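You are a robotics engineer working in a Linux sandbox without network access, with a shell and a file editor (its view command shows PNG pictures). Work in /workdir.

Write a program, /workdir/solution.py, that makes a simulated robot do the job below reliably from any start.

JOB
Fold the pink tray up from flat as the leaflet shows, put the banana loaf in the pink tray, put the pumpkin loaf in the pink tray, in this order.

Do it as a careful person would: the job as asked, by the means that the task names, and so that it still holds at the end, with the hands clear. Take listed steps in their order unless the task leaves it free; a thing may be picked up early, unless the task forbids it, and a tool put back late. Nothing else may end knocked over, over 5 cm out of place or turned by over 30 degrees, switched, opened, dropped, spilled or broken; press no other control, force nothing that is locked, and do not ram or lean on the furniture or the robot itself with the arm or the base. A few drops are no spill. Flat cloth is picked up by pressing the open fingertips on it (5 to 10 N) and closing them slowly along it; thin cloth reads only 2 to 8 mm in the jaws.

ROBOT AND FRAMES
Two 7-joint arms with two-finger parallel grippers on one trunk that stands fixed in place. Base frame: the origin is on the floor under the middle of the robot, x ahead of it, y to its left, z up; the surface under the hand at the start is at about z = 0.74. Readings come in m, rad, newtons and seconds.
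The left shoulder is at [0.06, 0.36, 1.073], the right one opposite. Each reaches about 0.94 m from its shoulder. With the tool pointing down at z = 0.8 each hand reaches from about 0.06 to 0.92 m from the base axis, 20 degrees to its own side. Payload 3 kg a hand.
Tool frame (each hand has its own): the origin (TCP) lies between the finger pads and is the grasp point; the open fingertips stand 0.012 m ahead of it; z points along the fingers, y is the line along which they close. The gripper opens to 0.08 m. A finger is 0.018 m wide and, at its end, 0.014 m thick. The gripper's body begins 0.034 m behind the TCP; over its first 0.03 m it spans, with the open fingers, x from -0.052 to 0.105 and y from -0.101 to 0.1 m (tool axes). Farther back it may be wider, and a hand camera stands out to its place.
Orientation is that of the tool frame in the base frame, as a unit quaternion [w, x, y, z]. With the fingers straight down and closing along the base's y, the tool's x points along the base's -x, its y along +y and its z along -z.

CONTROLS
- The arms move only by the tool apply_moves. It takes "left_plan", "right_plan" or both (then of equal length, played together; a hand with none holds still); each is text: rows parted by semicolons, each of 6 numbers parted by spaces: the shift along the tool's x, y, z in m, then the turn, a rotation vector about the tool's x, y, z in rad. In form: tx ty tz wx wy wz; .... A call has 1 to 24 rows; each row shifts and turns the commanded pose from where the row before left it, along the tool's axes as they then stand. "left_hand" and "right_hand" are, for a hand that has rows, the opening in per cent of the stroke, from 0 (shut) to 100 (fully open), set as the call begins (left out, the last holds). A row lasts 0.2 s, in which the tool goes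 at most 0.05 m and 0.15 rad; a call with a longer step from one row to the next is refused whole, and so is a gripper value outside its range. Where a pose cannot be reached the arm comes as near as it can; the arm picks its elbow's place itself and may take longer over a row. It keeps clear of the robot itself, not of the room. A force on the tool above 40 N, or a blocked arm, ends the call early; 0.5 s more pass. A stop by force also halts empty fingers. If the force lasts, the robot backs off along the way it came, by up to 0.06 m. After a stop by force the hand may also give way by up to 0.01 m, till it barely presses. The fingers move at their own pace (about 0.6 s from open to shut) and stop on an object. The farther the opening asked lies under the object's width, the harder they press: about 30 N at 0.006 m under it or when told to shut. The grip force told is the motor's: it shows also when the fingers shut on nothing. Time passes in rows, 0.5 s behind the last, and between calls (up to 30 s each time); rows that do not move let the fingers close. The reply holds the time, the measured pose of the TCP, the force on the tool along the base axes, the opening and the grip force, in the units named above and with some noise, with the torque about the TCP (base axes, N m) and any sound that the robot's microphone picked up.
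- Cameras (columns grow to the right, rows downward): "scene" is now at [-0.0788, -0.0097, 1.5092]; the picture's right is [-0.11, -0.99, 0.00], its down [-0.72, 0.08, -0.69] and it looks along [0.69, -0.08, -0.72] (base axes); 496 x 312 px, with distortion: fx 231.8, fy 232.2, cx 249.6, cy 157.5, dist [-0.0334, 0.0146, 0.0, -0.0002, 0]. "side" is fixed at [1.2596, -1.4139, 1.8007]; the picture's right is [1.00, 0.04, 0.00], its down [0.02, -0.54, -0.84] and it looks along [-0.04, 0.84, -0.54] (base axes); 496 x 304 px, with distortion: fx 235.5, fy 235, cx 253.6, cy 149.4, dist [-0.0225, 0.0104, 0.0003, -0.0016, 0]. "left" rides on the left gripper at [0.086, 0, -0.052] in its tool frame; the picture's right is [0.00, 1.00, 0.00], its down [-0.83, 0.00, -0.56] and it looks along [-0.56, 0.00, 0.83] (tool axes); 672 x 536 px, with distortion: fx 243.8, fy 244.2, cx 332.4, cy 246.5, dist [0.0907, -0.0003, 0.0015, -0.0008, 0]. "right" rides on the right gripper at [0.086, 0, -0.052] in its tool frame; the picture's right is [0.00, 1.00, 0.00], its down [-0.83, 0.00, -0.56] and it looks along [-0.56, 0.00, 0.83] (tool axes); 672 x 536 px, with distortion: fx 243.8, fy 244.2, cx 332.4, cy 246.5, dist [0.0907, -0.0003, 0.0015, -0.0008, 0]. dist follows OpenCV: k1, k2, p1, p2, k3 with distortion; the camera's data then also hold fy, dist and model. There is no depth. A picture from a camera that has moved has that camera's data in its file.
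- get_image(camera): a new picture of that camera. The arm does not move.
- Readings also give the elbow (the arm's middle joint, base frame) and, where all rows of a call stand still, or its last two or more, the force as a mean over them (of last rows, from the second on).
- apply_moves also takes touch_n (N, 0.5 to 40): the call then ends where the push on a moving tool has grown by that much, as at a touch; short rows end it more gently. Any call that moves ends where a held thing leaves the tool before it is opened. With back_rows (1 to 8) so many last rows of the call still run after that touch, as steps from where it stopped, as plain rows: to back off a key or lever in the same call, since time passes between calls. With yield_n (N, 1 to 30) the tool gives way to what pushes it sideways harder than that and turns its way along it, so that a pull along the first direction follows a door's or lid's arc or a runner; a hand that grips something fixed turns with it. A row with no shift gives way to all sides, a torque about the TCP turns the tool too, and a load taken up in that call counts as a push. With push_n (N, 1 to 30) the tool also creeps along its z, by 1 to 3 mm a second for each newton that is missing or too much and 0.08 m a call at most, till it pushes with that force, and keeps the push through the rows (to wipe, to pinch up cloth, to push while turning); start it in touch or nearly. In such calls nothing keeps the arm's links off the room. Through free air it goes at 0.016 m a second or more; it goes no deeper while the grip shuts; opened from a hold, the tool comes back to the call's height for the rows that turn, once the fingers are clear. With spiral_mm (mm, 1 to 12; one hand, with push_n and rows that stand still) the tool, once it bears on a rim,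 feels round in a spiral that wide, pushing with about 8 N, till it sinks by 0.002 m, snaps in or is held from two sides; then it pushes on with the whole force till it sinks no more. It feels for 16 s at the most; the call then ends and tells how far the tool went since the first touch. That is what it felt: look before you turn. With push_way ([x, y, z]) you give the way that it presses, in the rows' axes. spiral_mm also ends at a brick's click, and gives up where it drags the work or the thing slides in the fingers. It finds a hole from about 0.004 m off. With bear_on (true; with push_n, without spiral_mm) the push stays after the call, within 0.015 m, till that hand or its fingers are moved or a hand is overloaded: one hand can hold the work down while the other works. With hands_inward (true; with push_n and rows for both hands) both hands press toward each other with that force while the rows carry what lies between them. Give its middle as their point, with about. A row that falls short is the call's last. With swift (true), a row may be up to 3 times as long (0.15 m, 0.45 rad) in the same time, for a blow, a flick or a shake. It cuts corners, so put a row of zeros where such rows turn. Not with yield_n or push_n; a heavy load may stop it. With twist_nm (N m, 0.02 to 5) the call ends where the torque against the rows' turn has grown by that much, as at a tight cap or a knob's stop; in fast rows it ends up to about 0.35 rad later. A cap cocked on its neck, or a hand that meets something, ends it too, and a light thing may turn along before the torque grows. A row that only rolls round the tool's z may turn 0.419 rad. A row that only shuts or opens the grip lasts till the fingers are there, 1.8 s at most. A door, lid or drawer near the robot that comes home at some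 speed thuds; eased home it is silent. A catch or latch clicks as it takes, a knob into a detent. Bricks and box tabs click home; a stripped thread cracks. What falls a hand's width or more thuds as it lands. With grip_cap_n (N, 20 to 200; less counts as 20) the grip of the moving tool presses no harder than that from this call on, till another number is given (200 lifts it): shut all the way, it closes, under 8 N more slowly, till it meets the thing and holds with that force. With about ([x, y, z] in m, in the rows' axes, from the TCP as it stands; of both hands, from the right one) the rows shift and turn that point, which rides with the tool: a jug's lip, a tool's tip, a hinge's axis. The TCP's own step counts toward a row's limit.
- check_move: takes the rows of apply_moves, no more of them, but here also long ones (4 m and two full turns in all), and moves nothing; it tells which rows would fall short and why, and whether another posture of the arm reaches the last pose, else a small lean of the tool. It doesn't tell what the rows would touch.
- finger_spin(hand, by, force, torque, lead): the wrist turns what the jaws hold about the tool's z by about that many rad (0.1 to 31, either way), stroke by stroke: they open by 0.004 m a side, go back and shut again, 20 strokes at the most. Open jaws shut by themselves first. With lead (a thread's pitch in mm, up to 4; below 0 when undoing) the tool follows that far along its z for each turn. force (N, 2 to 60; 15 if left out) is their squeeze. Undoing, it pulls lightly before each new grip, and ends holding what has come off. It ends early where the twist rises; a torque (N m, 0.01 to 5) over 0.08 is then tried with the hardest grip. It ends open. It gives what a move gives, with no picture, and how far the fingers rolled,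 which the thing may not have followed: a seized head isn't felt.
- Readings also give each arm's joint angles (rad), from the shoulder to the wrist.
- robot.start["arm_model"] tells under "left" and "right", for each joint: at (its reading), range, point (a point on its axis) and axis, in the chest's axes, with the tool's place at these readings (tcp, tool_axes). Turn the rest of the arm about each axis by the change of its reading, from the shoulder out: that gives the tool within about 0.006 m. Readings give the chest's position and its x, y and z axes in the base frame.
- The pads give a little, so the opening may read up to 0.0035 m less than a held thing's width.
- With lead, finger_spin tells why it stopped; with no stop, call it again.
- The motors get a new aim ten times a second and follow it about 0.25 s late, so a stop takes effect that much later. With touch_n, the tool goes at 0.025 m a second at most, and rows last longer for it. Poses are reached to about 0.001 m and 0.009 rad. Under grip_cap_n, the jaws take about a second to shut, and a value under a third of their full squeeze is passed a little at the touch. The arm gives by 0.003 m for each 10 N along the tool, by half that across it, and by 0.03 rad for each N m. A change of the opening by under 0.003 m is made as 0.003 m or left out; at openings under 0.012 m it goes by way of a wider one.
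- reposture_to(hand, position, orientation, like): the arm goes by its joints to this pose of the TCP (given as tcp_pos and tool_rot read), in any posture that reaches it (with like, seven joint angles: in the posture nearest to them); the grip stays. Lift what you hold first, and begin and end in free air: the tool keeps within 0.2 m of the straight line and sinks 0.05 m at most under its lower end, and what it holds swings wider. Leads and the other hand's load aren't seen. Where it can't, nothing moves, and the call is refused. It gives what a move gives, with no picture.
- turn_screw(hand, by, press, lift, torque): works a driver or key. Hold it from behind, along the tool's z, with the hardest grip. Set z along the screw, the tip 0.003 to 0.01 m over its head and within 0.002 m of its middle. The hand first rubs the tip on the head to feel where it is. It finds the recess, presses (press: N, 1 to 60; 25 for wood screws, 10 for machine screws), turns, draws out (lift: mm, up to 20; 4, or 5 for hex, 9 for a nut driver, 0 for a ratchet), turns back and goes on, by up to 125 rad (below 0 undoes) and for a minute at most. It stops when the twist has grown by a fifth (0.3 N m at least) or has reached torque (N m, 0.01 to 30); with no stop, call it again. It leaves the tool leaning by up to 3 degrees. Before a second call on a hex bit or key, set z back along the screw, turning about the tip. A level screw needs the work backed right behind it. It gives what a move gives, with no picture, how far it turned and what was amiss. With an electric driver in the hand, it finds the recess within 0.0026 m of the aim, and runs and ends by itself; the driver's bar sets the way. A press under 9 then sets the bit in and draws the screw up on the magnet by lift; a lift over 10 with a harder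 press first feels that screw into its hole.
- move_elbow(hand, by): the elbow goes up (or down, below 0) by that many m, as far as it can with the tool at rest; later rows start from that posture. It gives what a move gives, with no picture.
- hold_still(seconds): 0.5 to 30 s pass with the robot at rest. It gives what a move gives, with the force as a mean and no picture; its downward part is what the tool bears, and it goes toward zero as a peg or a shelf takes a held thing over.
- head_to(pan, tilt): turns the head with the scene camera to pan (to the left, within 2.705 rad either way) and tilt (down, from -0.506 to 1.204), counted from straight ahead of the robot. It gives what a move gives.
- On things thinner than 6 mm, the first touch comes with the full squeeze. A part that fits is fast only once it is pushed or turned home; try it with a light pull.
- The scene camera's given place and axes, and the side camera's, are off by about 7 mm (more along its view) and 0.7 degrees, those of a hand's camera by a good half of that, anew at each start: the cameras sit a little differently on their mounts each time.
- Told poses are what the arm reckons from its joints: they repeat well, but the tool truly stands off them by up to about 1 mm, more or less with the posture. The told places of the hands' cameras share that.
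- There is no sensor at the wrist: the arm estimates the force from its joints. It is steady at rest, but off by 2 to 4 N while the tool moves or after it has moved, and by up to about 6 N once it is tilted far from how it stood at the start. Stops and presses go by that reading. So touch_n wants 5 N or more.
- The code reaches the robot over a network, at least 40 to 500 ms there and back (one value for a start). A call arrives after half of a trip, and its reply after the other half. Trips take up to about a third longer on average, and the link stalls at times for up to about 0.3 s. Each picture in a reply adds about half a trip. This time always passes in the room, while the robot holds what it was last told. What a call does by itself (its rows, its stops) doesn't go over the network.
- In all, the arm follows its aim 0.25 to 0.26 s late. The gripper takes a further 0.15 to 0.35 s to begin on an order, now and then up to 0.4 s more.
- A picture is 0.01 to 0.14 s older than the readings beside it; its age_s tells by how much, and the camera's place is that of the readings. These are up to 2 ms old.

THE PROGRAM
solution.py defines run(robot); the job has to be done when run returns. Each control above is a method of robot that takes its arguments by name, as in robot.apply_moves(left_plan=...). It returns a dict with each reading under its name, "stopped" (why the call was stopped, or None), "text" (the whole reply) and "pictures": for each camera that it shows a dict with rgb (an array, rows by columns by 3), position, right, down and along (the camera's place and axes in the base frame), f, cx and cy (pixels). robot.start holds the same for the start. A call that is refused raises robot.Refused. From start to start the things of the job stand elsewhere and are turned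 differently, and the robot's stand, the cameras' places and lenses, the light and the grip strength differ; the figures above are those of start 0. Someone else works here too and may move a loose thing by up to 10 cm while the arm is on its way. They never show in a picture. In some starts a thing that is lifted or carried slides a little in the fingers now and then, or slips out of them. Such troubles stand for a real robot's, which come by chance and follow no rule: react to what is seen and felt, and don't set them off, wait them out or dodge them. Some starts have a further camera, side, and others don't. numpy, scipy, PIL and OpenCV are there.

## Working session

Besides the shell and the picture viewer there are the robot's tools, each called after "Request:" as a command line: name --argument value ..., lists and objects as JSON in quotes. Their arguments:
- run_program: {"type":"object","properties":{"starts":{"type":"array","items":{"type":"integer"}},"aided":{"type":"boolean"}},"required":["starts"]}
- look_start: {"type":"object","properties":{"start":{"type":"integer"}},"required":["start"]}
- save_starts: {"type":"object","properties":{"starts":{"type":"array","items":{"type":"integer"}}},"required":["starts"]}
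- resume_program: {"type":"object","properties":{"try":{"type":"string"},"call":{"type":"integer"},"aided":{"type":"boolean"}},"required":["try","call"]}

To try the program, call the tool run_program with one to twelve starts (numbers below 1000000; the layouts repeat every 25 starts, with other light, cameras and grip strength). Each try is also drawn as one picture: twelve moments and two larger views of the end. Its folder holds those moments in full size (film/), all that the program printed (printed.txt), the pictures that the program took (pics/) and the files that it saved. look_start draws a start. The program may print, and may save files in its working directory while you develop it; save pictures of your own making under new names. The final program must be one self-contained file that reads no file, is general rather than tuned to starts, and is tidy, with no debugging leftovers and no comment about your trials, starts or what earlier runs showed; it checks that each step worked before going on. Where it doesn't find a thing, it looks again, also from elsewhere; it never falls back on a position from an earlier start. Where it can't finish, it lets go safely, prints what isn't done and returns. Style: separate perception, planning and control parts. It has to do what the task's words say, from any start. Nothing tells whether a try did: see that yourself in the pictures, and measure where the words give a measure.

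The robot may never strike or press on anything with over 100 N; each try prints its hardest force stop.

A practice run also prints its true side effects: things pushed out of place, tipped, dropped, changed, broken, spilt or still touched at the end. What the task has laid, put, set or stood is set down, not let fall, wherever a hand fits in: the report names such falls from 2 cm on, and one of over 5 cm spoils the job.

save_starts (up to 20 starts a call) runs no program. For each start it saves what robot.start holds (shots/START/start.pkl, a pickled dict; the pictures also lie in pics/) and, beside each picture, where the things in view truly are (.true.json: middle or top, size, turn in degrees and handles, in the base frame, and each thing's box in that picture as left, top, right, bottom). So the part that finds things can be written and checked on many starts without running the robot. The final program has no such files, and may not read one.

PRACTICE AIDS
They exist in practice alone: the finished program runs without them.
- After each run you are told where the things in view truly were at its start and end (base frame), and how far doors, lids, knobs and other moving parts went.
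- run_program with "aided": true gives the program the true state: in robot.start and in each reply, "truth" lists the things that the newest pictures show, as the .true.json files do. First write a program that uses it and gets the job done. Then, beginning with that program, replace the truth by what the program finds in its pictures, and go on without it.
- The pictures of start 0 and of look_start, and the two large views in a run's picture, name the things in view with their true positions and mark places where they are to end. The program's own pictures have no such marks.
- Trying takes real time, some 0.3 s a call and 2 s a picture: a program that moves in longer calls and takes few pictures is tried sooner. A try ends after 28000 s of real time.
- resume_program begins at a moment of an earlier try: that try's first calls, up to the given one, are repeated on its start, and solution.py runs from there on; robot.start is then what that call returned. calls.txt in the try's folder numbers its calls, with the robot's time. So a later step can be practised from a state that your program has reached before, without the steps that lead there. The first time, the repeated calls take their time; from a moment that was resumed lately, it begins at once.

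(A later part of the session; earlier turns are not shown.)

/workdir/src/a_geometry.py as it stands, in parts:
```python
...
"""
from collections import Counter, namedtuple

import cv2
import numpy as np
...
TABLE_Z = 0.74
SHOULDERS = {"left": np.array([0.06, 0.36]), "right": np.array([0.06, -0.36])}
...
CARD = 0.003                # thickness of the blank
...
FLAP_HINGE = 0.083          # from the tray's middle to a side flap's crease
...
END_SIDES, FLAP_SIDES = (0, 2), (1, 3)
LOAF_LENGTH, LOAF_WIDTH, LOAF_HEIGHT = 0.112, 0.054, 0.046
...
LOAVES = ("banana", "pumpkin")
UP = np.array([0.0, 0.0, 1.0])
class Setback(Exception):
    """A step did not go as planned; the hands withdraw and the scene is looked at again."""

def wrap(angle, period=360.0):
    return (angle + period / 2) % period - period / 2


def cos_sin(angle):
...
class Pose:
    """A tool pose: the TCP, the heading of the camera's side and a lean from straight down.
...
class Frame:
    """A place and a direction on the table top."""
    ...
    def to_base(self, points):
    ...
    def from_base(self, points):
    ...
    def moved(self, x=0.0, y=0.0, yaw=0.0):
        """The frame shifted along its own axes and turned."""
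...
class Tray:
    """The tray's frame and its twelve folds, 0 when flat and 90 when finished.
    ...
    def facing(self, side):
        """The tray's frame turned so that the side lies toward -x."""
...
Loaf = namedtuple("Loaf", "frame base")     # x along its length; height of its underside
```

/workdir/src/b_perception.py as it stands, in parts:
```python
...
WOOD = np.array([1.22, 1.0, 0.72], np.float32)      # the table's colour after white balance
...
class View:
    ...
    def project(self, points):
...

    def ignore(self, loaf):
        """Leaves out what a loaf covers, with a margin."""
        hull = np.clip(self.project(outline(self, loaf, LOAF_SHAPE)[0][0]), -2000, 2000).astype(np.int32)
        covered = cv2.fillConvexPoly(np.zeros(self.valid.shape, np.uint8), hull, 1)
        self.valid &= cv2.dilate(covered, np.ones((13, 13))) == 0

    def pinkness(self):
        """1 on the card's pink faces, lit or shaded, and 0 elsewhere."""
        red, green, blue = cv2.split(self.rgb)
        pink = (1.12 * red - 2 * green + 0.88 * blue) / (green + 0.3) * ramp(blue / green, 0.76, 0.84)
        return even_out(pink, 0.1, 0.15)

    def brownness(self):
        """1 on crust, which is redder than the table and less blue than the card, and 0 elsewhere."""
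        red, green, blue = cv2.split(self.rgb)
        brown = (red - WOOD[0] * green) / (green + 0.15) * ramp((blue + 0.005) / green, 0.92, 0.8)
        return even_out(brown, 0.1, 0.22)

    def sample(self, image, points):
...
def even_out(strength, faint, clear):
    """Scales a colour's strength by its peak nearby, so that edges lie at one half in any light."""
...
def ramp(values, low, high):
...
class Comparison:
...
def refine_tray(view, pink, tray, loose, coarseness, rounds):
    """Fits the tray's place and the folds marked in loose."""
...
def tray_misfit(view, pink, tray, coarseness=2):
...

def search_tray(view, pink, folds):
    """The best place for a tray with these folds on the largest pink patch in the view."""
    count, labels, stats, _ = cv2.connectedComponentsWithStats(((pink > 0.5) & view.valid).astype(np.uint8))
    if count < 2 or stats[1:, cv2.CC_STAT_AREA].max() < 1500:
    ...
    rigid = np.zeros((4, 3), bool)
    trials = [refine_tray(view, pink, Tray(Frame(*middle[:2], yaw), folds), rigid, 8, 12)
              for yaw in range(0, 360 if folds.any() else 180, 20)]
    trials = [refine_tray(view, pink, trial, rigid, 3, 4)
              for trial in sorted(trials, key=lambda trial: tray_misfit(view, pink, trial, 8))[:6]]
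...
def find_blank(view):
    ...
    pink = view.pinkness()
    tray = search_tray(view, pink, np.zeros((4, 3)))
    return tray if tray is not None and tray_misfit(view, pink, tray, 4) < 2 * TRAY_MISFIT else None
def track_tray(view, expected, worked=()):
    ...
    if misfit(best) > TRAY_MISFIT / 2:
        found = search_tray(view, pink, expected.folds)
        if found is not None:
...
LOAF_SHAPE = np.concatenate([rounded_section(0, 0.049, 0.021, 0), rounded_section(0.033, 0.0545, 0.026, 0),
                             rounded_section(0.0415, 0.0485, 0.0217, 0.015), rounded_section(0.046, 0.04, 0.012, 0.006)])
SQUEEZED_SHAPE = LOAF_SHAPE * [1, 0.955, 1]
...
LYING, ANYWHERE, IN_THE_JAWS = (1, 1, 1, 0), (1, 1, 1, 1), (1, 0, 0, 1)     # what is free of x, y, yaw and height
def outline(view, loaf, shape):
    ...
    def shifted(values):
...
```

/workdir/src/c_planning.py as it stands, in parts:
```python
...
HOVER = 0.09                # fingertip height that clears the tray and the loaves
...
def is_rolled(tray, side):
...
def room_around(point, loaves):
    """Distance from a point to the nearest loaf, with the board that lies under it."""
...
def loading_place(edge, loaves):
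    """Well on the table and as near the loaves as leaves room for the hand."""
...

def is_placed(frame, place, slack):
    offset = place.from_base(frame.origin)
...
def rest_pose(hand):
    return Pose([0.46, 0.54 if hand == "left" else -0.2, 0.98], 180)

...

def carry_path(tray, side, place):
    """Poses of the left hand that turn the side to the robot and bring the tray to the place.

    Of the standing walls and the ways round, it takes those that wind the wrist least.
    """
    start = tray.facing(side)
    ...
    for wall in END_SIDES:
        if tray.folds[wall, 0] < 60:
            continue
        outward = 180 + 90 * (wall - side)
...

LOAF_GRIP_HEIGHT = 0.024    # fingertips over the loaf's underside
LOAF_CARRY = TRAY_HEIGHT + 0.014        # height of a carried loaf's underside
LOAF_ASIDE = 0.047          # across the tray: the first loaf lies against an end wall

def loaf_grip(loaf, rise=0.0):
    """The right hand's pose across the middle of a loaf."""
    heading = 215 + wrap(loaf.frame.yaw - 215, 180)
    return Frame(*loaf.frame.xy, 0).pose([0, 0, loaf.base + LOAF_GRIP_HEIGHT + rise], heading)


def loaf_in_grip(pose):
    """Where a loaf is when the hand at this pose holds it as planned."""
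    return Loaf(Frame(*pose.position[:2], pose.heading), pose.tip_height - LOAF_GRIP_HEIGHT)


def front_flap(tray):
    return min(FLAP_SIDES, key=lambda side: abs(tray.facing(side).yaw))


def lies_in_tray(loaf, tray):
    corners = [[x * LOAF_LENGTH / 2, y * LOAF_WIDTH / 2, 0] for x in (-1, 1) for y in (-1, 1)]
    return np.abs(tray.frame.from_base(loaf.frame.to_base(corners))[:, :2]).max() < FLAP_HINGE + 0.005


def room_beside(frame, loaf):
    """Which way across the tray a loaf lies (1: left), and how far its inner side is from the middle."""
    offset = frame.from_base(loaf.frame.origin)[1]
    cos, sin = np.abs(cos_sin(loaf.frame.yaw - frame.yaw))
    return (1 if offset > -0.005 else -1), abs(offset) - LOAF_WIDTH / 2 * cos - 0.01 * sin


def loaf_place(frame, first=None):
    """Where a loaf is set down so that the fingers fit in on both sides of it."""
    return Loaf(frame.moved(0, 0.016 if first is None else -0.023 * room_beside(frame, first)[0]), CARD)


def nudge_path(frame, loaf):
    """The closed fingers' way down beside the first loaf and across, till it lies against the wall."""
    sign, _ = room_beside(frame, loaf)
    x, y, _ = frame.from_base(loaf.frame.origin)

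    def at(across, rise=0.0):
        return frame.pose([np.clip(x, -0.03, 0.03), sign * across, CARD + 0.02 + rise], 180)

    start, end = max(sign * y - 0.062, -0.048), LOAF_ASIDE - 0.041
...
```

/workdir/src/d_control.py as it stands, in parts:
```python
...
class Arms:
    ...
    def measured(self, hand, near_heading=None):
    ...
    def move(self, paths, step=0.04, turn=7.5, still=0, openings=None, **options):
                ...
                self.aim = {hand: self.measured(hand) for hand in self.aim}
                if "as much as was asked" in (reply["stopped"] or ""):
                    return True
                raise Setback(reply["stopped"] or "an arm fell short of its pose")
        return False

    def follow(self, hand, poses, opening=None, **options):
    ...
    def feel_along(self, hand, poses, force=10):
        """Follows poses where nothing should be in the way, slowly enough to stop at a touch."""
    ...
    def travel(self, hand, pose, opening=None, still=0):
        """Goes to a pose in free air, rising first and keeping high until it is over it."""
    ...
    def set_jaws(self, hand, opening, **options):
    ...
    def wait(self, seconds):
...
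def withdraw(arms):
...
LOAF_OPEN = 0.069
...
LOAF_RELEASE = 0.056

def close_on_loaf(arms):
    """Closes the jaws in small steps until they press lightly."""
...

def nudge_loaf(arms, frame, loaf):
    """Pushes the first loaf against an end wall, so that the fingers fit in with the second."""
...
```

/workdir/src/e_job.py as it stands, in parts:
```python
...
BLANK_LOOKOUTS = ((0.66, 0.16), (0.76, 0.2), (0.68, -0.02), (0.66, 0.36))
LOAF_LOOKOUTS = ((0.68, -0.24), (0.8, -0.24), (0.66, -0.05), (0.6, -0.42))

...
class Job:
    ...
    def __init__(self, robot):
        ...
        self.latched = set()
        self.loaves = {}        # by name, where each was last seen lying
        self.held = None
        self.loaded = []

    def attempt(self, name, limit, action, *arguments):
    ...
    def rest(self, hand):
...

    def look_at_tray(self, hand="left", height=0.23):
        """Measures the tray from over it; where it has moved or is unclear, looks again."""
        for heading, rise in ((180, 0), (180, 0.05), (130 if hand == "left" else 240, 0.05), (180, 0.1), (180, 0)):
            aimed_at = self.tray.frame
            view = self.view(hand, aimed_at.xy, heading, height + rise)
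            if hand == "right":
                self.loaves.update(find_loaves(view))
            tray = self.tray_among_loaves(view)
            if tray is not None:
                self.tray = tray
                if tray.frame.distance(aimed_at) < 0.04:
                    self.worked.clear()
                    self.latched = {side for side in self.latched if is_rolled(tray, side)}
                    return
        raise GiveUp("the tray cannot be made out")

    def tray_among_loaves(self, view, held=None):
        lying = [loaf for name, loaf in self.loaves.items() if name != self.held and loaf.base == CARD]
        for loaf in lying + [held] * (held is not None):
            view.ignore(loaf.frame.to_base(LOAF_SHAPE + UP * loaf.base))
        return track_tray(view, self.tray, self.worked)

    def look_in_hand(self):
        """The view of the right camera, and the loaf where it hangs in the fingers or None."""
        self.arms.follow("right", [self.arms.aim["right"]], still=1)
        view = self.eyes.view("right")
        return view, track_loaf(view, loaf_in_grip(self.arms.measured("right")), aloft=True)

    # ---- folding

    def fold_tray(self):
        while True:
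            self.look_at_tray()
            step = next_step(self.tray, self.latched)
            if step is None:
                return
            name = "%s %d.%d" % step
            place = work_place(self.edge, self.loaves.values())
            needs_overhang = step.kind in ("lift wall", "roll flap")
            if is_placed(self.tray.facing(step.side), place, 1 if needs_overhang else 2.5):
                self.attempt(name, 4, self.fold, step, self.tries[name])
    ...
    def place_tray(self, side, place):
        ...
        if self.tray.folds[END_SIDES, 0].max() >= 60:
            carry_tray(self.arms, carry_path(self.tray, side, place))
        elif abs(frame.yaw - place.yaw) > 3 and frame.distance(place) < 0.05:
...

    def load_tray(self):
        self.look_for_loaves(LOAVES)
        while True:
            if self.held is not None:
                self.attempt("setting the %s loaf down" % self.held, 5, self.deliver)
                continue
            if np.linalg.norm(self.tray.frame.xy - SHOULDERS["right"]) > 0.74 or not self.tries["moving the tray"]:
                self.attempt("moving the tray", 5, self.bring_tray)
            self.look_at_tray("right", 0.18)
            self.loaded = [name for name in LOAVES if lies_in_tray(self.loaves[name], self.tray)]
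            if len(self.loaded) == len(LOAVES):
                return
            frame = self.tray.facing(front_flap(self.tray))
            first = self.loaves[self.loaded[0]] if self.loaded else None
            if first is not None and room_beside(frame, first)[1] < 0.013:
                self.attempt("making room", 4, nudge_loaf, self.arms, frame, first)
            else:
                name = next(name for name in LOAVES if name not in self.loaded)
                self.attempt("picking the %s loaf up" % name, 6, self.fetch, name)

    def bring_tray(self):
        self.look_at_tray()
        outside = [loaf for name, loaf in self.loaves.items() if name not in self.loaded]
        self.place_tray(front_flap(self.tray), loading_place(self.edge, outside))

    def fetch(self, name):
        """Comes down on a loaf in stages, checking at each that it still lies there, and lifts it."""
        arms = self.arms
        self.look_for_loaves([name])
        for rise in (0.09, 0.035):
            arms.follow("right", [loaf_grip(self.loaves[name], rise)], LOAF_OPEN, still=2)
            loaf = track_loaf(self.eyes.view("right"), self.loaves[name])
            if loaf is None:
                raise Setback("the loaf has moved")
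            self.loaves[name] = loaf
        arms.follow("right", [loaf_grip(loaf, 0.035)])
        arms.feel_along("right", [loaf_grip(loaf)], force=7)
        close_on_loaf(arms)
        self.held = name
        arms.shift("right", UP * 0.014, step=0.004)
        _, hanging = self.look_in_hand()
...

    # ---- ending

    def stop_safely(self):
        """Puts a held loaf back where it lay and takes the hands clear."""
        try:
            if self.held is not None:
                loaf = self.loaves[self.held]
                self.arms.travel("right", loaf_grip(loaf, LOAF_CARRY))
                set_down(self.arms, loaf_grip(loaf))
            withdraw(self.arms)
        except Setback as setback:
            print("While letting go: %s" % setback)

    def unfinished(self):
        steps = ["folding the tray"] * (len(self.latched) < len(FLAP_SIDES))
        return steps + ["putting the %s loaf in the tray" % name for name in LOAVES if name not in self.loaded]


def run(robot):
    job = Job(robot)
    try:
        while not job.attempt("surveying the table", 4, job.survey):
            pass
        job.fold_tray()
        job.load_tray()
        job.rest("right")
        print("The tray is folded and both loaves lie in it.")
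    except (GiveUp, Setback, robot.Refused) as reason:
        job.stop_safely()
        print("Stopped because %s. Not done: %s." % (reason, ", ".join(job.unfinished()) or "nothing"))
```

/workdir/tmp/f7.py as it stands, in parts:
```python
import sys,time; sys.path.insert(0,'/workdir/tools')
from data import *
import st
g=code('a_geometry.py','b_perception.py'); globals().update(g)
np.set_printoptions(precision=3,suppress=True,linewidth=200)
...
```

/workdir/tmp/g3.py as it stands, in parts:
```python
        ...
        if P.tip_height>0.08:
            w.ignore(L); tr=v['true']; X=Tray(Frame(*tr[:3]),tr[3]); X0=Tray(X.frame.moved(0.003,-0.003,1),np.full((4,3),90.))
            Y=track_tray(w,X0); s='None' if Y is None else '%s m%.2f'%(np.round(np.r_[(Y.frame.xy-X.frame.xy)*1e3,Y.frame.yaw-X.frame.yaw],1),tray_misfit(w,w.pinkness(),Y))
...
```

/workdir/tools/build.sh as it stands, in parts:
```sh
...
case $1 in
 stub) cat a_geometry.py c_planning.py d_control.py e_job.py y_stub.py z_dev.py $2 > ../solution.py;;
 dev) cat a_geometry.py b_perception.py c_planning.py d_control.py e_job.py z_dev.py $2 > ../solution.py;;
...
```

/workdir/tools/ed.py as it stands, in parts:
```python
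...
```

View /workdir/tmp/m.png

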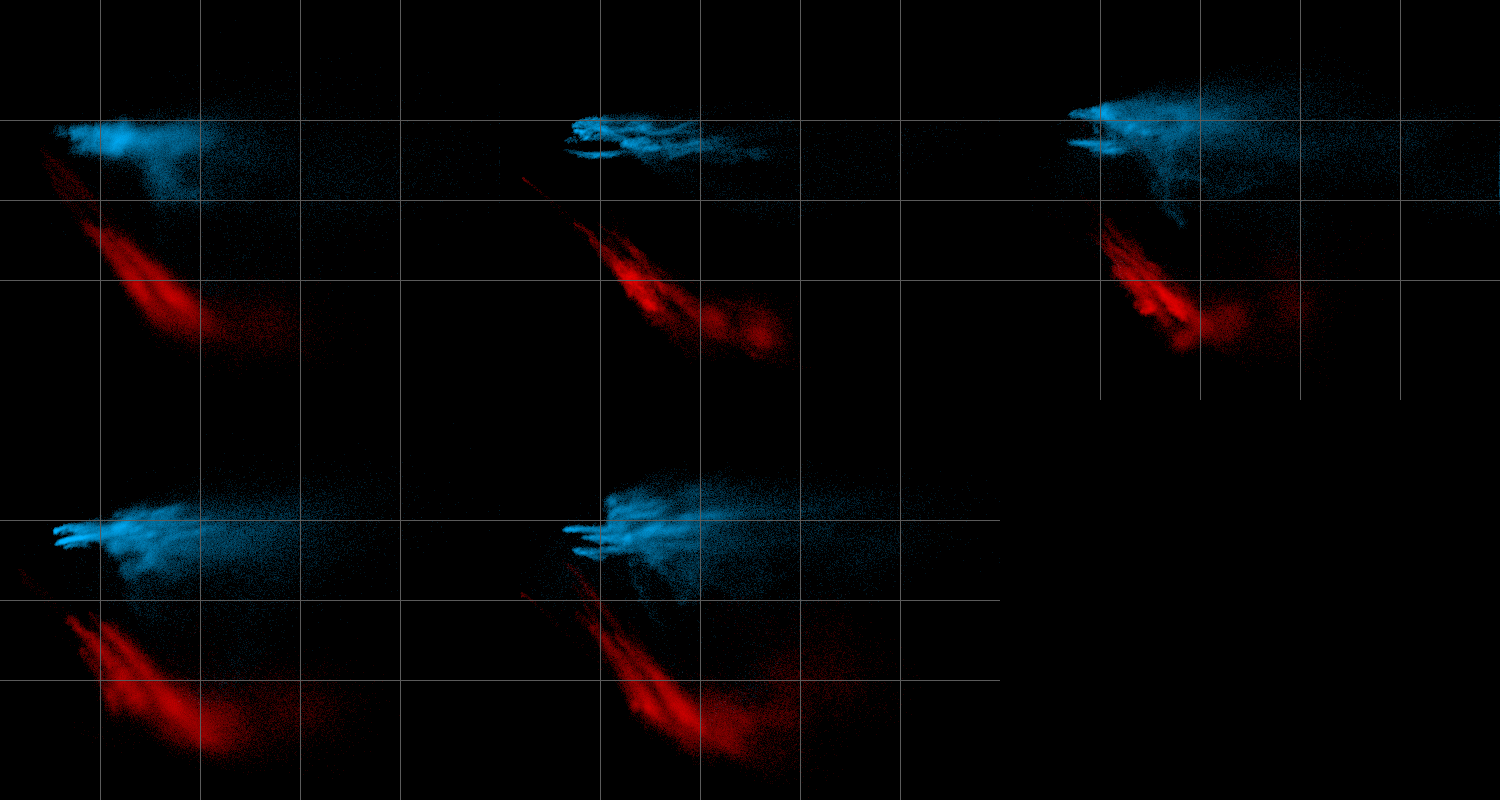

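```bash
cd /workdir && cat > tmp/e2.py <<'E'
import sys; sys.path.insert(0,'/workdir/tools')
from ed import *
f='b_perception.py'
between(f,'    def ignore(self, loaf):','    def pinkness(','''    def ignore(self, loaf):
        """Leaves out what a loaf covers."""
        hull = np.clip(self.project(outline(self, loaf, LOAF_SHAPE)[0][0]), -2000, 2000).astype(np.int32)
        self._leave_out(cv2.fillConvexPoly(np.zeros(self.valid.shape, np.uint8), hull, 1), 6)

    def ignore_crust(self):
        """Leaves out all crust, and the card that its light has tinted."""
        red, green, blue = cv2.split(cv2.GaussianBlur(self.rgb, (0, 0), 1.5))
        self._leave_out(((red > 1.55 * green) & (blue < 0.86 * green)).astype(np.uint8), 2)

    def _leave_out(self, mask, margin):
        self.valid &= cv2.dilate(mask, np.ones((2 * margin + 1,) * 2)) == 0

''')
sub(f,'''        brown = (red - WOOD[0] * green) / (green + 0.15) * ramp((blue + 0.005) / green, 0.92, 0.8)
        return even_out(brown, 0.1, 0.22)
''','''        bluish = (blue + 0.005) / green + 0.16 * ramp(red / green, 1.45, 1.9)
        return even_out((red - WOOD[0] * green) / (green + 0.15) * ramp(bluish, 0.92, 0.8), 0.1, 0.22)
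''')
E
python3 tmp/e2.py; sed -i 's/w.ignore(L); tr=/w.ignore(L); w.ignore_crust(); tr=/' tmp/g3.py; python3 tmp/g3.py;  python3 tmp/f7.py runs | paste - -
```

```text
039_start3 612 ban tip 0.042 base 0.019 tilt 1 err [-0.6  0.9 -0.1 -0.6] m0.07 dz_exp 0.2 
039_start3 617 ban tip 0.093 base 0.070 tilt 2 err [-1.   0.1  0.  -1.7] m0.05 dz_exp -0.5 [0.2 0.5 0.1] m0.10
039_start3 654 pum tip 0.043 base 0.019 tilt 0 err [-0.2  0.8 -0.2 -0.2] m0.06 dz_exp -0.0 
039_start3 657 pum tip 0.093 base 0.070 tilt 0 err [-3.3  0.2  0.  -5.4] m0.03 dz_exp -4.4 [0.5 0.4 0.2] m0.09
040_start5 487 ban tip 0.042 base 0.020 tilt 0 err [-1.2 -0.6  0.3 -1.6] m0.07 dz_exp 0.5 
040_start5 490 ban tip 0.093 base 0.067 tilt 1 err [ 0.1 -0.6  0.5 -0.6] m0.03 dz_exp -2.4 [-1.9  0.4  0.8] m0.10
040_start10 491 ban tip 0.044 base 0.019 tilt 6 err [ 0.9 -0.1 -0.4  2.9] m0.13 dz_exp 2.3 
040_start10 496 ban tip 0.094 base 0.068 tilt 11 err [ 0.4 -0.6  0.1  5.1] m0.24 dz_exp 3.5 [-1.3 -0.8 -0.5] m0.10
040_start10 533 pum tip 0.045 base 0.020 tilt 0 err [-0.  -0.2 -0.1 -1.5] m0.03 dz_exp -2.0 
040_start10 538 pum tip 0.094 base 0.070 tilt 1 err [-0.1 -0.   0.  -0. ] m0.02 dz_exp -0.1 [-0.8 -0.5 -0.6] m0.18
040_start8 487 ban tip 0.042 base 0.020 tilt 0 err [-1.1  0.6 -0.2 -0.6] m0.01 dz_exp 1.2 
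040_start8 490 ban tip 0.093 base 0.071 tilt 0 err [-0.7  0.3  0.1 -0.5] m0.01 dz_exp 1.4 [-0.9 -1.1 -0.2] m0.13
040_start8 527 pum tip 0.042 base 0.020 tilt 0 err [-0.6  0.8  0.1 -1.9] m0.01 dz_exp 0.5 
040_start8 530 pum tip 0.093 base 0.071 tilt 0 err [-1.2  1.1 -0.2 -0.6] m0.01 dz_exp 1.1 [-0.7 -0.7 -0.2] m0.13
040_start1 462 ban tip 0.043 base 0.020 tilt 0 err [-0.7 -1.4 -0.1 -1.5] m0.02 dz_exp -0.4 
040_start1 467 ban tip 0.093 base 0.070 tilt 0 err [-0.4 -0.6  0.2 -0.7] m0.08 dz_exp 0.0 [-1.2  0.1 -0.1] m0.18
040_start1 504 pum tip 0.043 base 0.020 tilt 0 err [-0.4 -1.1  0.2 -0.8] m0.01 dz_exp -0.1 
040_start1 507 pum tip 0.094 base 0.070 tilt 0 err [ 0.3 -1.2  0.2  0.4] m0.33 dz_exp 0.9 [-0.9  0.4 -0.1] m0.20
039_start3 [(np.float64(0.521), 0.0), (np.float64(0.52), 0.0), (np.float64(0.52), -0.5)]	  4 z1.02 | b [ 1 -1 -1  0] | p none px[351 261]
  598 z0.94 | b [ 0 -1  0  0] | p [ 0 -1  0  0]	  601 z0.87 | b [-1 -1 -1  0] | p [-1 -1  0  0]
  626 z0.91 | b [ 4 -1  0  0] | p none px[133 289]	  637 z0.91 | b [ 4 -1  0  0] | p none px[135 288]
  640 z0.94 | b none px[636 169] | p [ 0 -1  0  0]	  643 z0.87 | b none px[760 175] | p [ 0 -1  0  0]
  666 z0.91 | b [ 4 -1  1  0] | p [4 0 0 0]	040_start5 [(np.float64(0.519), 0.0), (np.float64(0.518), -0.5), (np.float64(0.52), 0.5)]
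  4 z1.02 | b [ 0  3 -2  0] | p [-1  2  0  0]	  473 z0.94 | b [0 1 0 0] | p [-1  0  1  0]
  476 z0.87 | b [-1  0  1  0] | p [-1 -1  1  0]	  497 z0.91 | b none px[337 328] | p none px[143 284]
040_start10 [(np.float64(0.473), -0.5), (np.float64(0.473), 0.0), (np.float64(0.473), -0.5)]	  4 z1.02 | b [ 0 -2  0  0] | p [-1 -1  0  0]
  477 z0.94 | b [ 1 -2 -1  0] | p [ 0  0 -1  0]	  480 z0.87 | b [ 1 -1 -1  0] | p [1 0 0 0]
  505 z0.91 | b [ 5 -2 -1  0] | p none px[-118  178]	  516 z0.91 | b [ 5 -4  0  0] | p none px[-110  180]
  519 z0.94 | b none px[661 270] | p [ 0 -1 -1  0]	  522 z0.87 | b none px[334 435] | p [ 1 -1 -1  0]
  547 z0.91 | b [ 5 -4  0  0] | p [ 3 -2 -1  0]	040_start8 [(np.float64(0.519), -0.5), (np.float64(0.52), 0.0), (np.float64(0.52), -0.5)]
  4 z1.02 | b [ 4 -1  1  0] | p [ 2 -2  0  0]	  473 z0.94 | b [ 1 -2  0  0] | p [ 0 -1 -1  0]
  476 z0.87 | b [ 0 -1  0  0] | p [-1 -1 -1  0]	  499 z0.91 | b [ 4 -1  0  0] | p none px[ 80 295]
  510 z0.91 | b [ 6 -2  0  0] | p none px[ 78 297]	  513 z0.94 | b none px[698 154] | p [ 0 -2  0  0]
  516 z0.87 | b none px[1017  -13] | p [-1 -1  0  0]	  539 z0.91 | b [ 5 -3  0  0] | p [ 3 -1 -1  0]
040_start1 [(np.float64(0.519), -0.5), (np.float64(0.52), 0.0), (np.float64(0.519), -0.5)]	  4 z1.02 | b none px[305 296] | p none px[357 294]
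  448 z0.94 | b [0 0 0 0] | p [0 0 0 0]	  451 z0.87 | b [-1  0  0  0] | p [-1  1  0  0]
  476 z0.91 | b [3 0 0 0] | p none px[162 330]	  487 z0.91 | b [ 4 -1  1  0] | p none px[162 329]
  490 z0.94 | b none px[667  69] | p [0 1 0 0]	  493 z0.87 | b none px[881   7] | p [-2  1  0  0]
  516 z0.91 | b [ 4 -1  0  0] | p [ 2  1 -1  0]	
```

```bash
cd /workdir && cat > tmp/e3.py <<'E'
import sys; sys.path.insert(0,'/workdir/tools')
from ed import *
f='a_geometry.py'
sub(f,'''from collections import Counter, namedtuple
''','''from collections import Counter, namedtuple
from contextlib import suppress
''')
sub(f,'''def wrap(angle''','''class Slip(Setback):
    """The robot reports that the held thing has left the fingers."""


def wrap(angle''')

f='b_perception.py'
between(f,'def search_tray(','    count, labels','''def search_tray(view, pink, expected):
    """The best place for a tray with the expected folds on the largest pink patch in the view."""
    folds = expected.folds
    span = 90 if np.abs(folds - np.roll(folds, 2, axis=0)).max() < 10 else 180
''')
sub(f,'''    trials = [refine_tray(view, pink, Tray(Frame(*middle[:2], yaw), folds), rigid, 8, 12)
              for yaw in range(0, 360 if folds.any() else 180, 20)]
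''','''    trials = [refine_tray(view, pink, Tray(Frame(*middle[:2], expected.frame.yaw + turn), folds), rigid, 8, 12)
              for turn in range(10 - span, span, 20)]
''')
sub(f,'search_tray(view, pink, np.zeros((4, 3)))','search_tray(view, pink, Tray(Frame(0, 0, 0)))')
sub(f,'search_tray(view, pink, expected.folds)','search_tray(view, pink, expected)')

f='c_planning.py'
sub(f,'''def is_placed(''','''def suits_loading(frame, edge, loaves):
    return (np.linalg.norm(frame.xy - SHOULDERS["right"]) < 0.78 and edge.from_base(frame.origin)[0] > 0.104
            and room_around(frame.xy, loaves) > 0.1)


def is_placed(''')
sub(f,'0.54 if hand == "left" else -0.2','0.54 if hand == "left" else -0.28')
sub(f,'def carry_path(tray, side, place):','def carry_path(tray, side, place, contents):')
sub(f,'''    Of the standing walls and the ways round, it takes those that wind the wrist least.
''','''    Of the walls that stand free of the contents and the ways round, it takes those that wind
    the wrist least.
''')
sub(f,'''        if tray.folds[wall, 0] < 60:
''','''        if tray.folds[wall, 0] < 60 or any(tray.facing(wall).from_base(loaf.frame.origin)[0] < 0 for loaf in contents):
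''')
between(f,'def loaf_grip(',None,'''def loaf_grip(loaf, rise=0.0):
    """The right hand's pose across the middle of a loaf; near the end of its reach it leans outward."""
    reach = np.append(loaf.frame.xy - SHOULDERS["right"], 0)
    distance = np.linalg.norm(reach)
    lean = np.cross(reach / distance, UP) * np.interp(distance, [0.785, 0.835], [0, 12])
    height = TABLE_Z + loaf.base + LOAF_GRIP_HEIGHT + rise
    return Pose([*loaf.frame.xy, height], 215 + wrap(loaf.frame.yaw - 215, 180), lean)


def loaf_in_grip(pose):
    """Where a loaf is when the hand at this pose holds it as planned."""
    return Loaf(Frame(*pose.position[:2], pose.heading), pose.position[2] - TABLE_Z - LOAF_GRIP_HEIGHT)


def front_flap(tray):
    return min(FLAP_SIDES, key=lambda side: abs(tray.facing(side).yaw))


def lies_in_tray(loaf, tray):
    corners = [[x * LOAF_LENGTH / 2, y * LOAF_WIDTH / 2, 0] for x in (-1, 1) for y in (-1, 1)]
    return np.abs(tray.frame.from_base(loaf.frame.to_base(corners))[:, :2]).max() < FLAP_HINGE + 0.005


def room_beside(frame, loaf):
    """Which way across the tray a loaf lies (1: left), and how far its inner side is from the middle."""
    offset = frame.from_base(loaf.frame.origin)[1]
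    cos, sin = np.abs(cos_sin(loaf.frame.yaw - frame.yaw))
    return (1 if offset > -0.005 else -1), abs(offset) - LOAF_WIDTH / 2 * cos - 0.01 * sin


def free_berth(frame, contents):
    """Where across the tray the next loaf is set down so that the fingers fit in on both sides of it."""
    return -0.023 * room_beside(frame, contents[0])[0] if contents else 0.016


def nudge_path(frame, loaf):
    """The closed fingers' way down beside the first loaf and across, till it lies against the wall."""
    sign, _ = room_beside(frame, loaf)
    x, y, _ = frame.from_base(loaf.frame.origin)

    def at(across, rise=0.0):
        return frame.pose([np.clip(x, -0.03, 0.03), sign * across, CARD + 0.02 + rise], 180)

    start, end = max(sign * y - 0.062, -0.048), LOAF_ASIDE - 0.041
    return [at(start, 0.06), at(start)], [at(end)], [at(end - 0.015), at(end - 0.015, 0.07)]
''')
sub(f,'LOAF_GRIP_HEIGHT = 0.024    # fingertips over','LOAF_GRIP_HEIGHT = 0.036    # the TCP over')

f='d_control.py'
sub(f,'''                if "as much as was asked" in (reply["stopped"] or ""):
                    return True
                raise Setback(reply["stopped"] or "an arm fell short of its pose")
''','''                reason = reply["stopped"] or "an arm fell short of its pose"
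                if "as much as was asked" in reason:
                    return True
                raise (Slip if "held thing" in reason else Setback)(reason)
''')
between(f,'def close_on_loaf(','def nudge_loaf(','''def feels_loaf(arms):
    return arms.reading["right_finger_force"] > 0.8


def close_on_loaf(arms):
    """Closes the jaws in small steps until they press lightly."""
    for opening in LOAF_HOLD - 0.0035 * np.arange(3):
        with suppress(Slip):        # the robot may take so soft a hold for a lost one
            arms.set_jaws("right", opening)
        arms.wait(0.6)
        if feels_loaf(arms):
            return
    arms.set_jaws("right", LOAF_OPEN)
    raise Setback("the jaws found no loaf")


def set_down(arms, pose):
    """Lowers the held loaf until the hand is at the pose or the loaf rests, opens just enough and rises."""
    for slack in (0.005, 0.005, 0.014):
        with suppress(Slip):
            arms.follow("right", [pose], step=0.005, touch_n=7)
        if arms.aim["right"].tip_height < pose.tip_height + slack:
            arms.set_jaws("right", max(arms.opening("right") + 0.007, LOAF_RELEASE))
            arms.shift("right", UP * (HOVER - pose.tip_height), step=0.008)
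            return
        arms.shift("right", UP * 0.002, still=2)
    raise Setback("the loaf does not go down")


''')

f='e_job.py'
sub(f,'''LOAF_LOOKOUTS = (''','''TRAY_LOOKOUTS = ((0, 0, 0), (0, 0, 0.05), (0.08, 0, 0.02), (0, 50, 0.05), (0, 0, 0.1), (0, 0, 0))    # ahead, turn, rise
LOAF_LOOKOUTS = (''')
sub(f,'''        self.loaves = {}        # by name, where each was last seen lying
        self.held = None
        self.loaded = []
''','''        self.loaves = {}        # by name, where each last lay
        self.held = None        # name of the loaf in the right hand
        self.loaded = []        # names of the loaves in the tray
''')
between(f,'    def look_at_tray(','    # ---- folding','''    def look_at_tray(self, hand="left", height=0.23):
        """Measures the tray from over it; where it has moved or is unclear, looks again."""
        for ahead, turn, rise in TRAY_LOOKOUTS:
            aimed_at = self.tray.frame
            heading = 180 + turn * (1 if hand == "right" else -1)
            view = self.view(hand, aimed_at.xy + [ahead, 0], heading, height + rise)
            if hand == "right" and self.held is None:
                self.loaves.update(find_loaves(view))
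            if self.make_out_tray(view) and self.tray.frame.distance(aimed_at) < 0.04:
                self.worked.clear()
                self.latched = {side for side in self.latched if is_rolled(self.tray, side)}
                return
        raise Setback("the tray cannot be made out")

    def make_out_tray(self, view):
        for loaf in self.lying():
            view.ignore(loaf)
        if self.held is not None:
            view.ignore(loaf_in_grip(self.arms.measured("right")))
        if self.is_folded():
            view.ignore_crust()
        tray = track_tray(view, self.tray, self.worked)
        self.tray = tray or self.tray
        return tray is not None

    def look_in_hand(self):
        """Returns the right camera's view and how far the held loaf has slid, as (along, up)."""
        self.arms.follow("right", [self.arms.aim["right"]], still=2)
        view, planned = self.eyes.view("right"), loaf_in_grip(self.arms.measured("right"))
        for loaf in self.lying():
            view.ignore(loaf)
        hanging = track_loaf(view, planned, IN_THE_JAWS, SQUEEZED_SHAPE)
        if hanging is None and not feels_loaf(self.arms):
            self.held = None
            raise Setback("the loaf is not in the fingers")
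        hanging = hanging or planned
        return view, (planned.frame.from_base(hanging.frame.origin)[0], hanging.base - planned.base)

    def lying(self):
        return [loaf for name, loaf in self.loaves.items() if name != self.held]

    def contents(self):
        return [self.loaves[name] for name in self.loaded]

    def is_folded(self):
        return len(self.latched) == len(FLAP_SIDES)

''')
sub(f,'carry_path(self.tray, side, place))','carry_path(self.tray, side, place, self.contents()))')
between(f,'    def load_tray(','    # ---- ending','''    def load_tray(self):
        while True:
            if self.held is None:
                self.take_stock()
            waiting = [name for name in LOAVES if name not in self.loaded]
            if not waiting:
                return
            side, outside = front_flap(self.tray), [self.loaves[name] for name in waiting]
            frame = self.tray.facing(side)
            if self.held is not None:
                self.attempt("setting the %s loaf down" % self.held, 6, self.deliver)
            elif not suits_loading(frame, self.edge, outside) and self.tries["moving the tray"] < 4:
                self.attempt("moving the tray", 4, self.place_tray, side, loading_place(self.edge, outside))
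            elif self.loaded and room_beside(frame, self.contents()[0])[1] < 0.013:
                self.attempt("making room", 4, nudge_loaf, self.arms, frame, self.contents()[0])
            else:
                self.berth = side, free_berth(frame, self.contents())
                self.attempt("picking the %s loaf up" % waiting[0], 8, self.fetch, waiting[0])

    def take_stock(self):
        self.look_for_loaves(LOAVES)
        self.look_at_tray("right", 0.18)
        self.loaded = [name for name in LOAVES if lies_in_tray(self.loaves[name], self.tray)]

    def fetch(self, name):
        """Comes down on a loaf in stages, checking at each that it still lies there, and lifts it."""
        arms = self.arms
        arms.travel("right", loaf_grip(self.loaves[name], 0.1), LOAF_OPEN, still=2)
        self.loaves.update(find_loaves(self.eyes.view("right")))
        arms.travel("right", loaf_grip(self.loaves[name], 0.036), still=2)
        loaf = track_loaf(self.eyes.view("right"), self.loaves[name], ANYWHERE)
        if loaf is None:
            raise Setback("the loaf has moved")
        self.loaves[name] = loaf
        arms.follow("right", [loaf_grip(loaf, 0.032)])
        arms.feel_along("right", [loaf_grip(loaf)], force=7)
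        self.held = name
        close_on_loaf(arms)
        with suppress(Slip):
            arms.shift("right", UP * 0.014, step=0.004)
        _, (_, sag) = self.look_in_hand()
        if sag < -0.008 or not feels_loaf(arms):
            self.put_back()
            raise Setback("the loaf is not held well")

    def deliver(self):
        """Carries the held loaf over its berth, makes sure of loaf and tray, and sets it down."""
        arms, (side, across) = self.arms, self.berth
        _, (along, sag) = self.look_in_hand()
        for _ in range(4):
            place = Loaf(self.tray.facing(side).moved(0, across), CARD)
            over = loaf_grip(place, LOAF_CARRY - CARD + abs(sag))
            arms.shift("right", UP * max(0, over.tip_height - arms.aim["right"].tip_height), step=0.012)
            arms.follow("right", [over], step=0.015, turn=5)
            view, (along, sag) = self.look_in_hand()
            if not self.make_out_tray(view):
                self.look_at_tray("right", 0.16)
            elif self.tray.facing(side).moved(0, across).distance(place.frame) < 0.006:
                place = Loaf(self.tray.facing(side).moved(0, across), CARD)
                shift = -along * over.axes[:, 0]
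                arms.follow("right", [loaf_grip(place, LOAF_CARRY - CARD + abs(sag)).shifted(shift)], step=0.005)
                set_down(arms, loaf_grip(place).shifted(shift))
                self.loaves[self.held], self.held = place, None
                return
        raise Setback("the tray does not stay under the hand")

    def put_back(self):
        """Sets the held loaf down where it lay."""
        pose = loaf_grip(self.loaves[self.held])
        if np.linalg.norm(self.arms.aim["right"].position - pose.position) > 0.03:
            self.arms.travel("right", pose.shifted(UP * LOAF_CARRY))
        set_down(self.arms, pose)
        self.held = None

''')
sub(f,'''        self.loaded = []        # names of the loaves in the tray
''','''        self.loaded = []        # names of the loaves in the tray
        self.berth = None       # for the held loaf: the front side, and the offset across the tray
''')
between(f,'    def stop_safely(',None,'''    def stop_safely(self):
        """Puts a held loaf back and takes the hands clear."""
        try:
            if self.held is not None:
                self.put_back()
            withdraw(self.arms)
        except Setback as setback:
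            print("While letting go: %s" % setback)

    def unfinished(self):
        return (["folding the tray"] * (not self.is_folded())
                + ["putting the %s loaf in the tray" % name for name in LOAVES if name not in self.loaded])


def run(robot):
    job = Job(robot)
    try:
        for name, stage in (("surveying", job.survey), ("folding", job.fold_tray), ("loading", job.load_tray)):
            while not job.attempt(name, 4, stage):
                pass
        job.rest("right")
    except (GiveUp, Setback, robot.Refused) as reason:
        print("Stopping: %s." % reason)
        job.stop_safely()
    unfinished = job.unfinished()
    print("Not done: %s." % ", ".join(unfinished) if unfinished else "The tray is folded and both loaves lie in it.")
''')
E
python3 tmp/e3.py && cat > src/z_dev.py <<'E'


# ---------------------------------------------------------------- development only
import pickle, time, builtins
np.set_printoptions(precision=4, suppress=True, linewidth=200)
DEV = dict(T={}, n=0, views=[], job=None, log=open('log.txt', 'w', buffering=1), notes=0)
def log(*a): builtins.print(*a, file=DEV['log'])
def print(*a):
    log('>>', *a); DEV['notes'] += 1
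    if DEV['notes'] < 9 or str(a[0]).startswith(('END', 'Not done', 'The tray', 'Stopping')): builtins.print('#%d' % DEV['n'], *[str(x)[:130] for x in a])

def true_tray(near=None):
    T = DEV['T']
    if 'pink tray' not in T: return None
    t = T['pink tray']; yaw = t['yaw'] - 90
    ref = 0 if near is None else near.frame.yaw
    F = Frame(t['centre'][0], t['centre'][1], ref + wrap(yaw - ref, 180))
    folds = np.zeros((4, 3))
    for n, x in T.items():
        if 'pivot' not in x or 'local' not in x: continue
        p = x['local'] * (1 if abs(wrap(F.yaw - yaw)) < 90 else -1)
        if n.endswith('ear'):
            side = 0 if p[0] > 0 else 2
            folds[side, 2 if p[0] * p[1] > 0 else 1] = x['now']
        elif 'outer' in n or 'top' in n or 'inner' in n:
            folds[1 if p[1] > 0 else 3, 0 if 'outer' in n else 1 if 'top' in n else 2] = x['now']
        else: folds[0 if p[0] > 0 else 2, 0] = x['now']
    return Tray(F, folds)

def show(tray):
    if tray is None: return 'None'
    return '(%.4f %.4f %.1f) ' % (*tray.frame.xy, tray.frame.yaw) + '|'.join(' '.join('%.0f' % a for a in r) for r in tray.folds)

class Spy:
    def __init__(s, robot):
        s.r = robot; s.start = robot.start; s.last = robot.start; s.Refused = robot.Refused; s.note(robot.start)
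    def note(s, rep):
        t = rep.get('truth')
        if t is not None:
            if isinstance(t, dict): t = t.get('things', [])
            for x in t: DEV['T'][x['name']] = x
            tr = DEV['T'].get('pink tray')
            for x in t:
                if 'pivot' in x and tr is not None: x['local'] = Frame(tr['centre'][0], tr['centre'][1], tr['yaw'] - 90).from_base(x['pivot'])
        if 'time_s' in rep and 'left_tcp_pos' in rep:
            s.last = rep
            for l in rep['text'].split('\n'):
                if not l.startswith(('time_s', 'left_', 'right_', 'chest', 'head pan', 'left joints allow', 'right joints allow', 'stopped in row', 'stops so far')) and 'as much as was asked' not in l:
                    log('   NOTE #%d' % DEV['n'], l[:200])
    def __getattr__(s, name):
        f = getattr(s.r, name)
        def call(**kw):
            rep = f(**kw); DEV['n'] += 1; s.note(rep)
            if name == 'check_move' and 'would fall short' in rep['text']: log('   CHECK #%d' % DEV['n'], rep['text'][:420].replace('\n', ' '))
            job = DEV['job']
            if name in ('apply_moves', 'hold_still') and job.held:
                log('      held #%d tip %.4f op %.4f ff %.1f F %s %s' % (DEV['n'], rep['right_tcp_pos'][2] - 0.752, rep['right_opening'], rep['right_finger_force'], rep['right_force'], (rep['stopped'] or '')[:60]))
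            if name == 'get_image':
                h = kw['camera']; pack = lambda t: None if t is None else (*t.frame.xy, t.frame.yaw, t.folds.copy())
                DEV['views'].append(dict(n=DEV['n'], hand=h, true=pack(true_tray(job.tray)), expected=pack(job.tray), T=dict(DEV['T']), latched=set(job.latched), worked=set(job.worked),
                                         mount=job.eyes.mounts[h].copy(), held=job.held, loaves={k: (*l.frame.xy, l.frame.yaw, l.base) for k, l in job.loaves.items()},
                                         tcp=s.last[h + '_tcp_pos'], rot=s.last[h + '_tool_rot'], opening=s.last[h + '_opening']))
                pickle.dump(DEV['views'], open('views.pkl', 'wb'))
            return rep
        return call

def loafs(): return ' '.join('%s(%.3f %.3f %.3f y%.0f t%.0f)' % (n[0], *t['centre'], t['yaw'], t['tilt']) for n in LOAVES for t in [DEV['T'].get(n + ' loaf')] if t)
def seen_loaf(l): return 'None' if l is None else '(%.3f %.3f %.3f y%.0f)' % (*l.frame.xy, l.base + 0.763, l.frame.yaw)
_init, _attempt, _run, _track, _find, _trackl, _cal, _edge = Job.__init__, Job.attempt, run, track_tray, find_loaves, track_loaf, calibrate, find_edge
def init(s, robot): DEV['job'] = s; _init(s, robot)
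def attempt(s, name, *a):
    n = DEV['n']; r = _attempt(s, name, *a); L = s.arms.reading
    log('#%d-%d t=%.0f %s%s' % (n, DEV['n'], L['time_s'], name, '' if r else ' FAILED'))
    if not r: log('    joints', np.round(L['left_joint angles'], 1), np.round(L['right_joint angles'], 1))
    return r
def track_tray(view, expected, worked=()):
    r = _track(view, expected, worked); t = true_tray(r or expected)
    e = '' if r is None or t is None else 'err %s fold %.0f' % (np.round([*(r.frame.xy - t.frame.xy) * 1e3, wrap(r.frame.yaw - t.frame.yaw)], 1), np.abs(r.folds - t.folds).max())
    log('   see #%d %s m%.2f %s' % (DEV['n'], show(r), tray_misfit(view, view.pinkness(), r or expected), e))
    if t is not None and (r is None or np.abs(r.folds - t.folds).max() > 7): log('      true', show(t))
    return r
def find_loaves(view):
    r = _find(view); log('   loaves #%d' % DEV['n'], ' '.join(k[0] + seen_loaf(l) for k, l in r.items()), ' true', loafs()); return r
def track_loaf(view, *a):
    r = _trackl(view, *a); log('   loaf #%d' % DEV['n'], seen_loaf(r), ' true', loafs()); return r
def calibrate(views, tray):
    r = _cal(views, tray); log('   cal', r[0], show(r[1])[:24], 'm%.2f' % r[2], 'true', show(true_tray(r[1]))[:24]); return r
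def find_edge(views):
    r = _edge(views); log('   edge', r and (r.xy, r.yaw)); return r
Job.__init__, Job.attempt = init, attempt
def run(robot):
    t = time.time(); _run(Spy(robot)); print('END real %.0f' % (time.time() - t))
E
tools/build.sh dev; python3 -m pyflakes solution.py 2>/dev/null | head
```

```text
1581 ../solution.py
```

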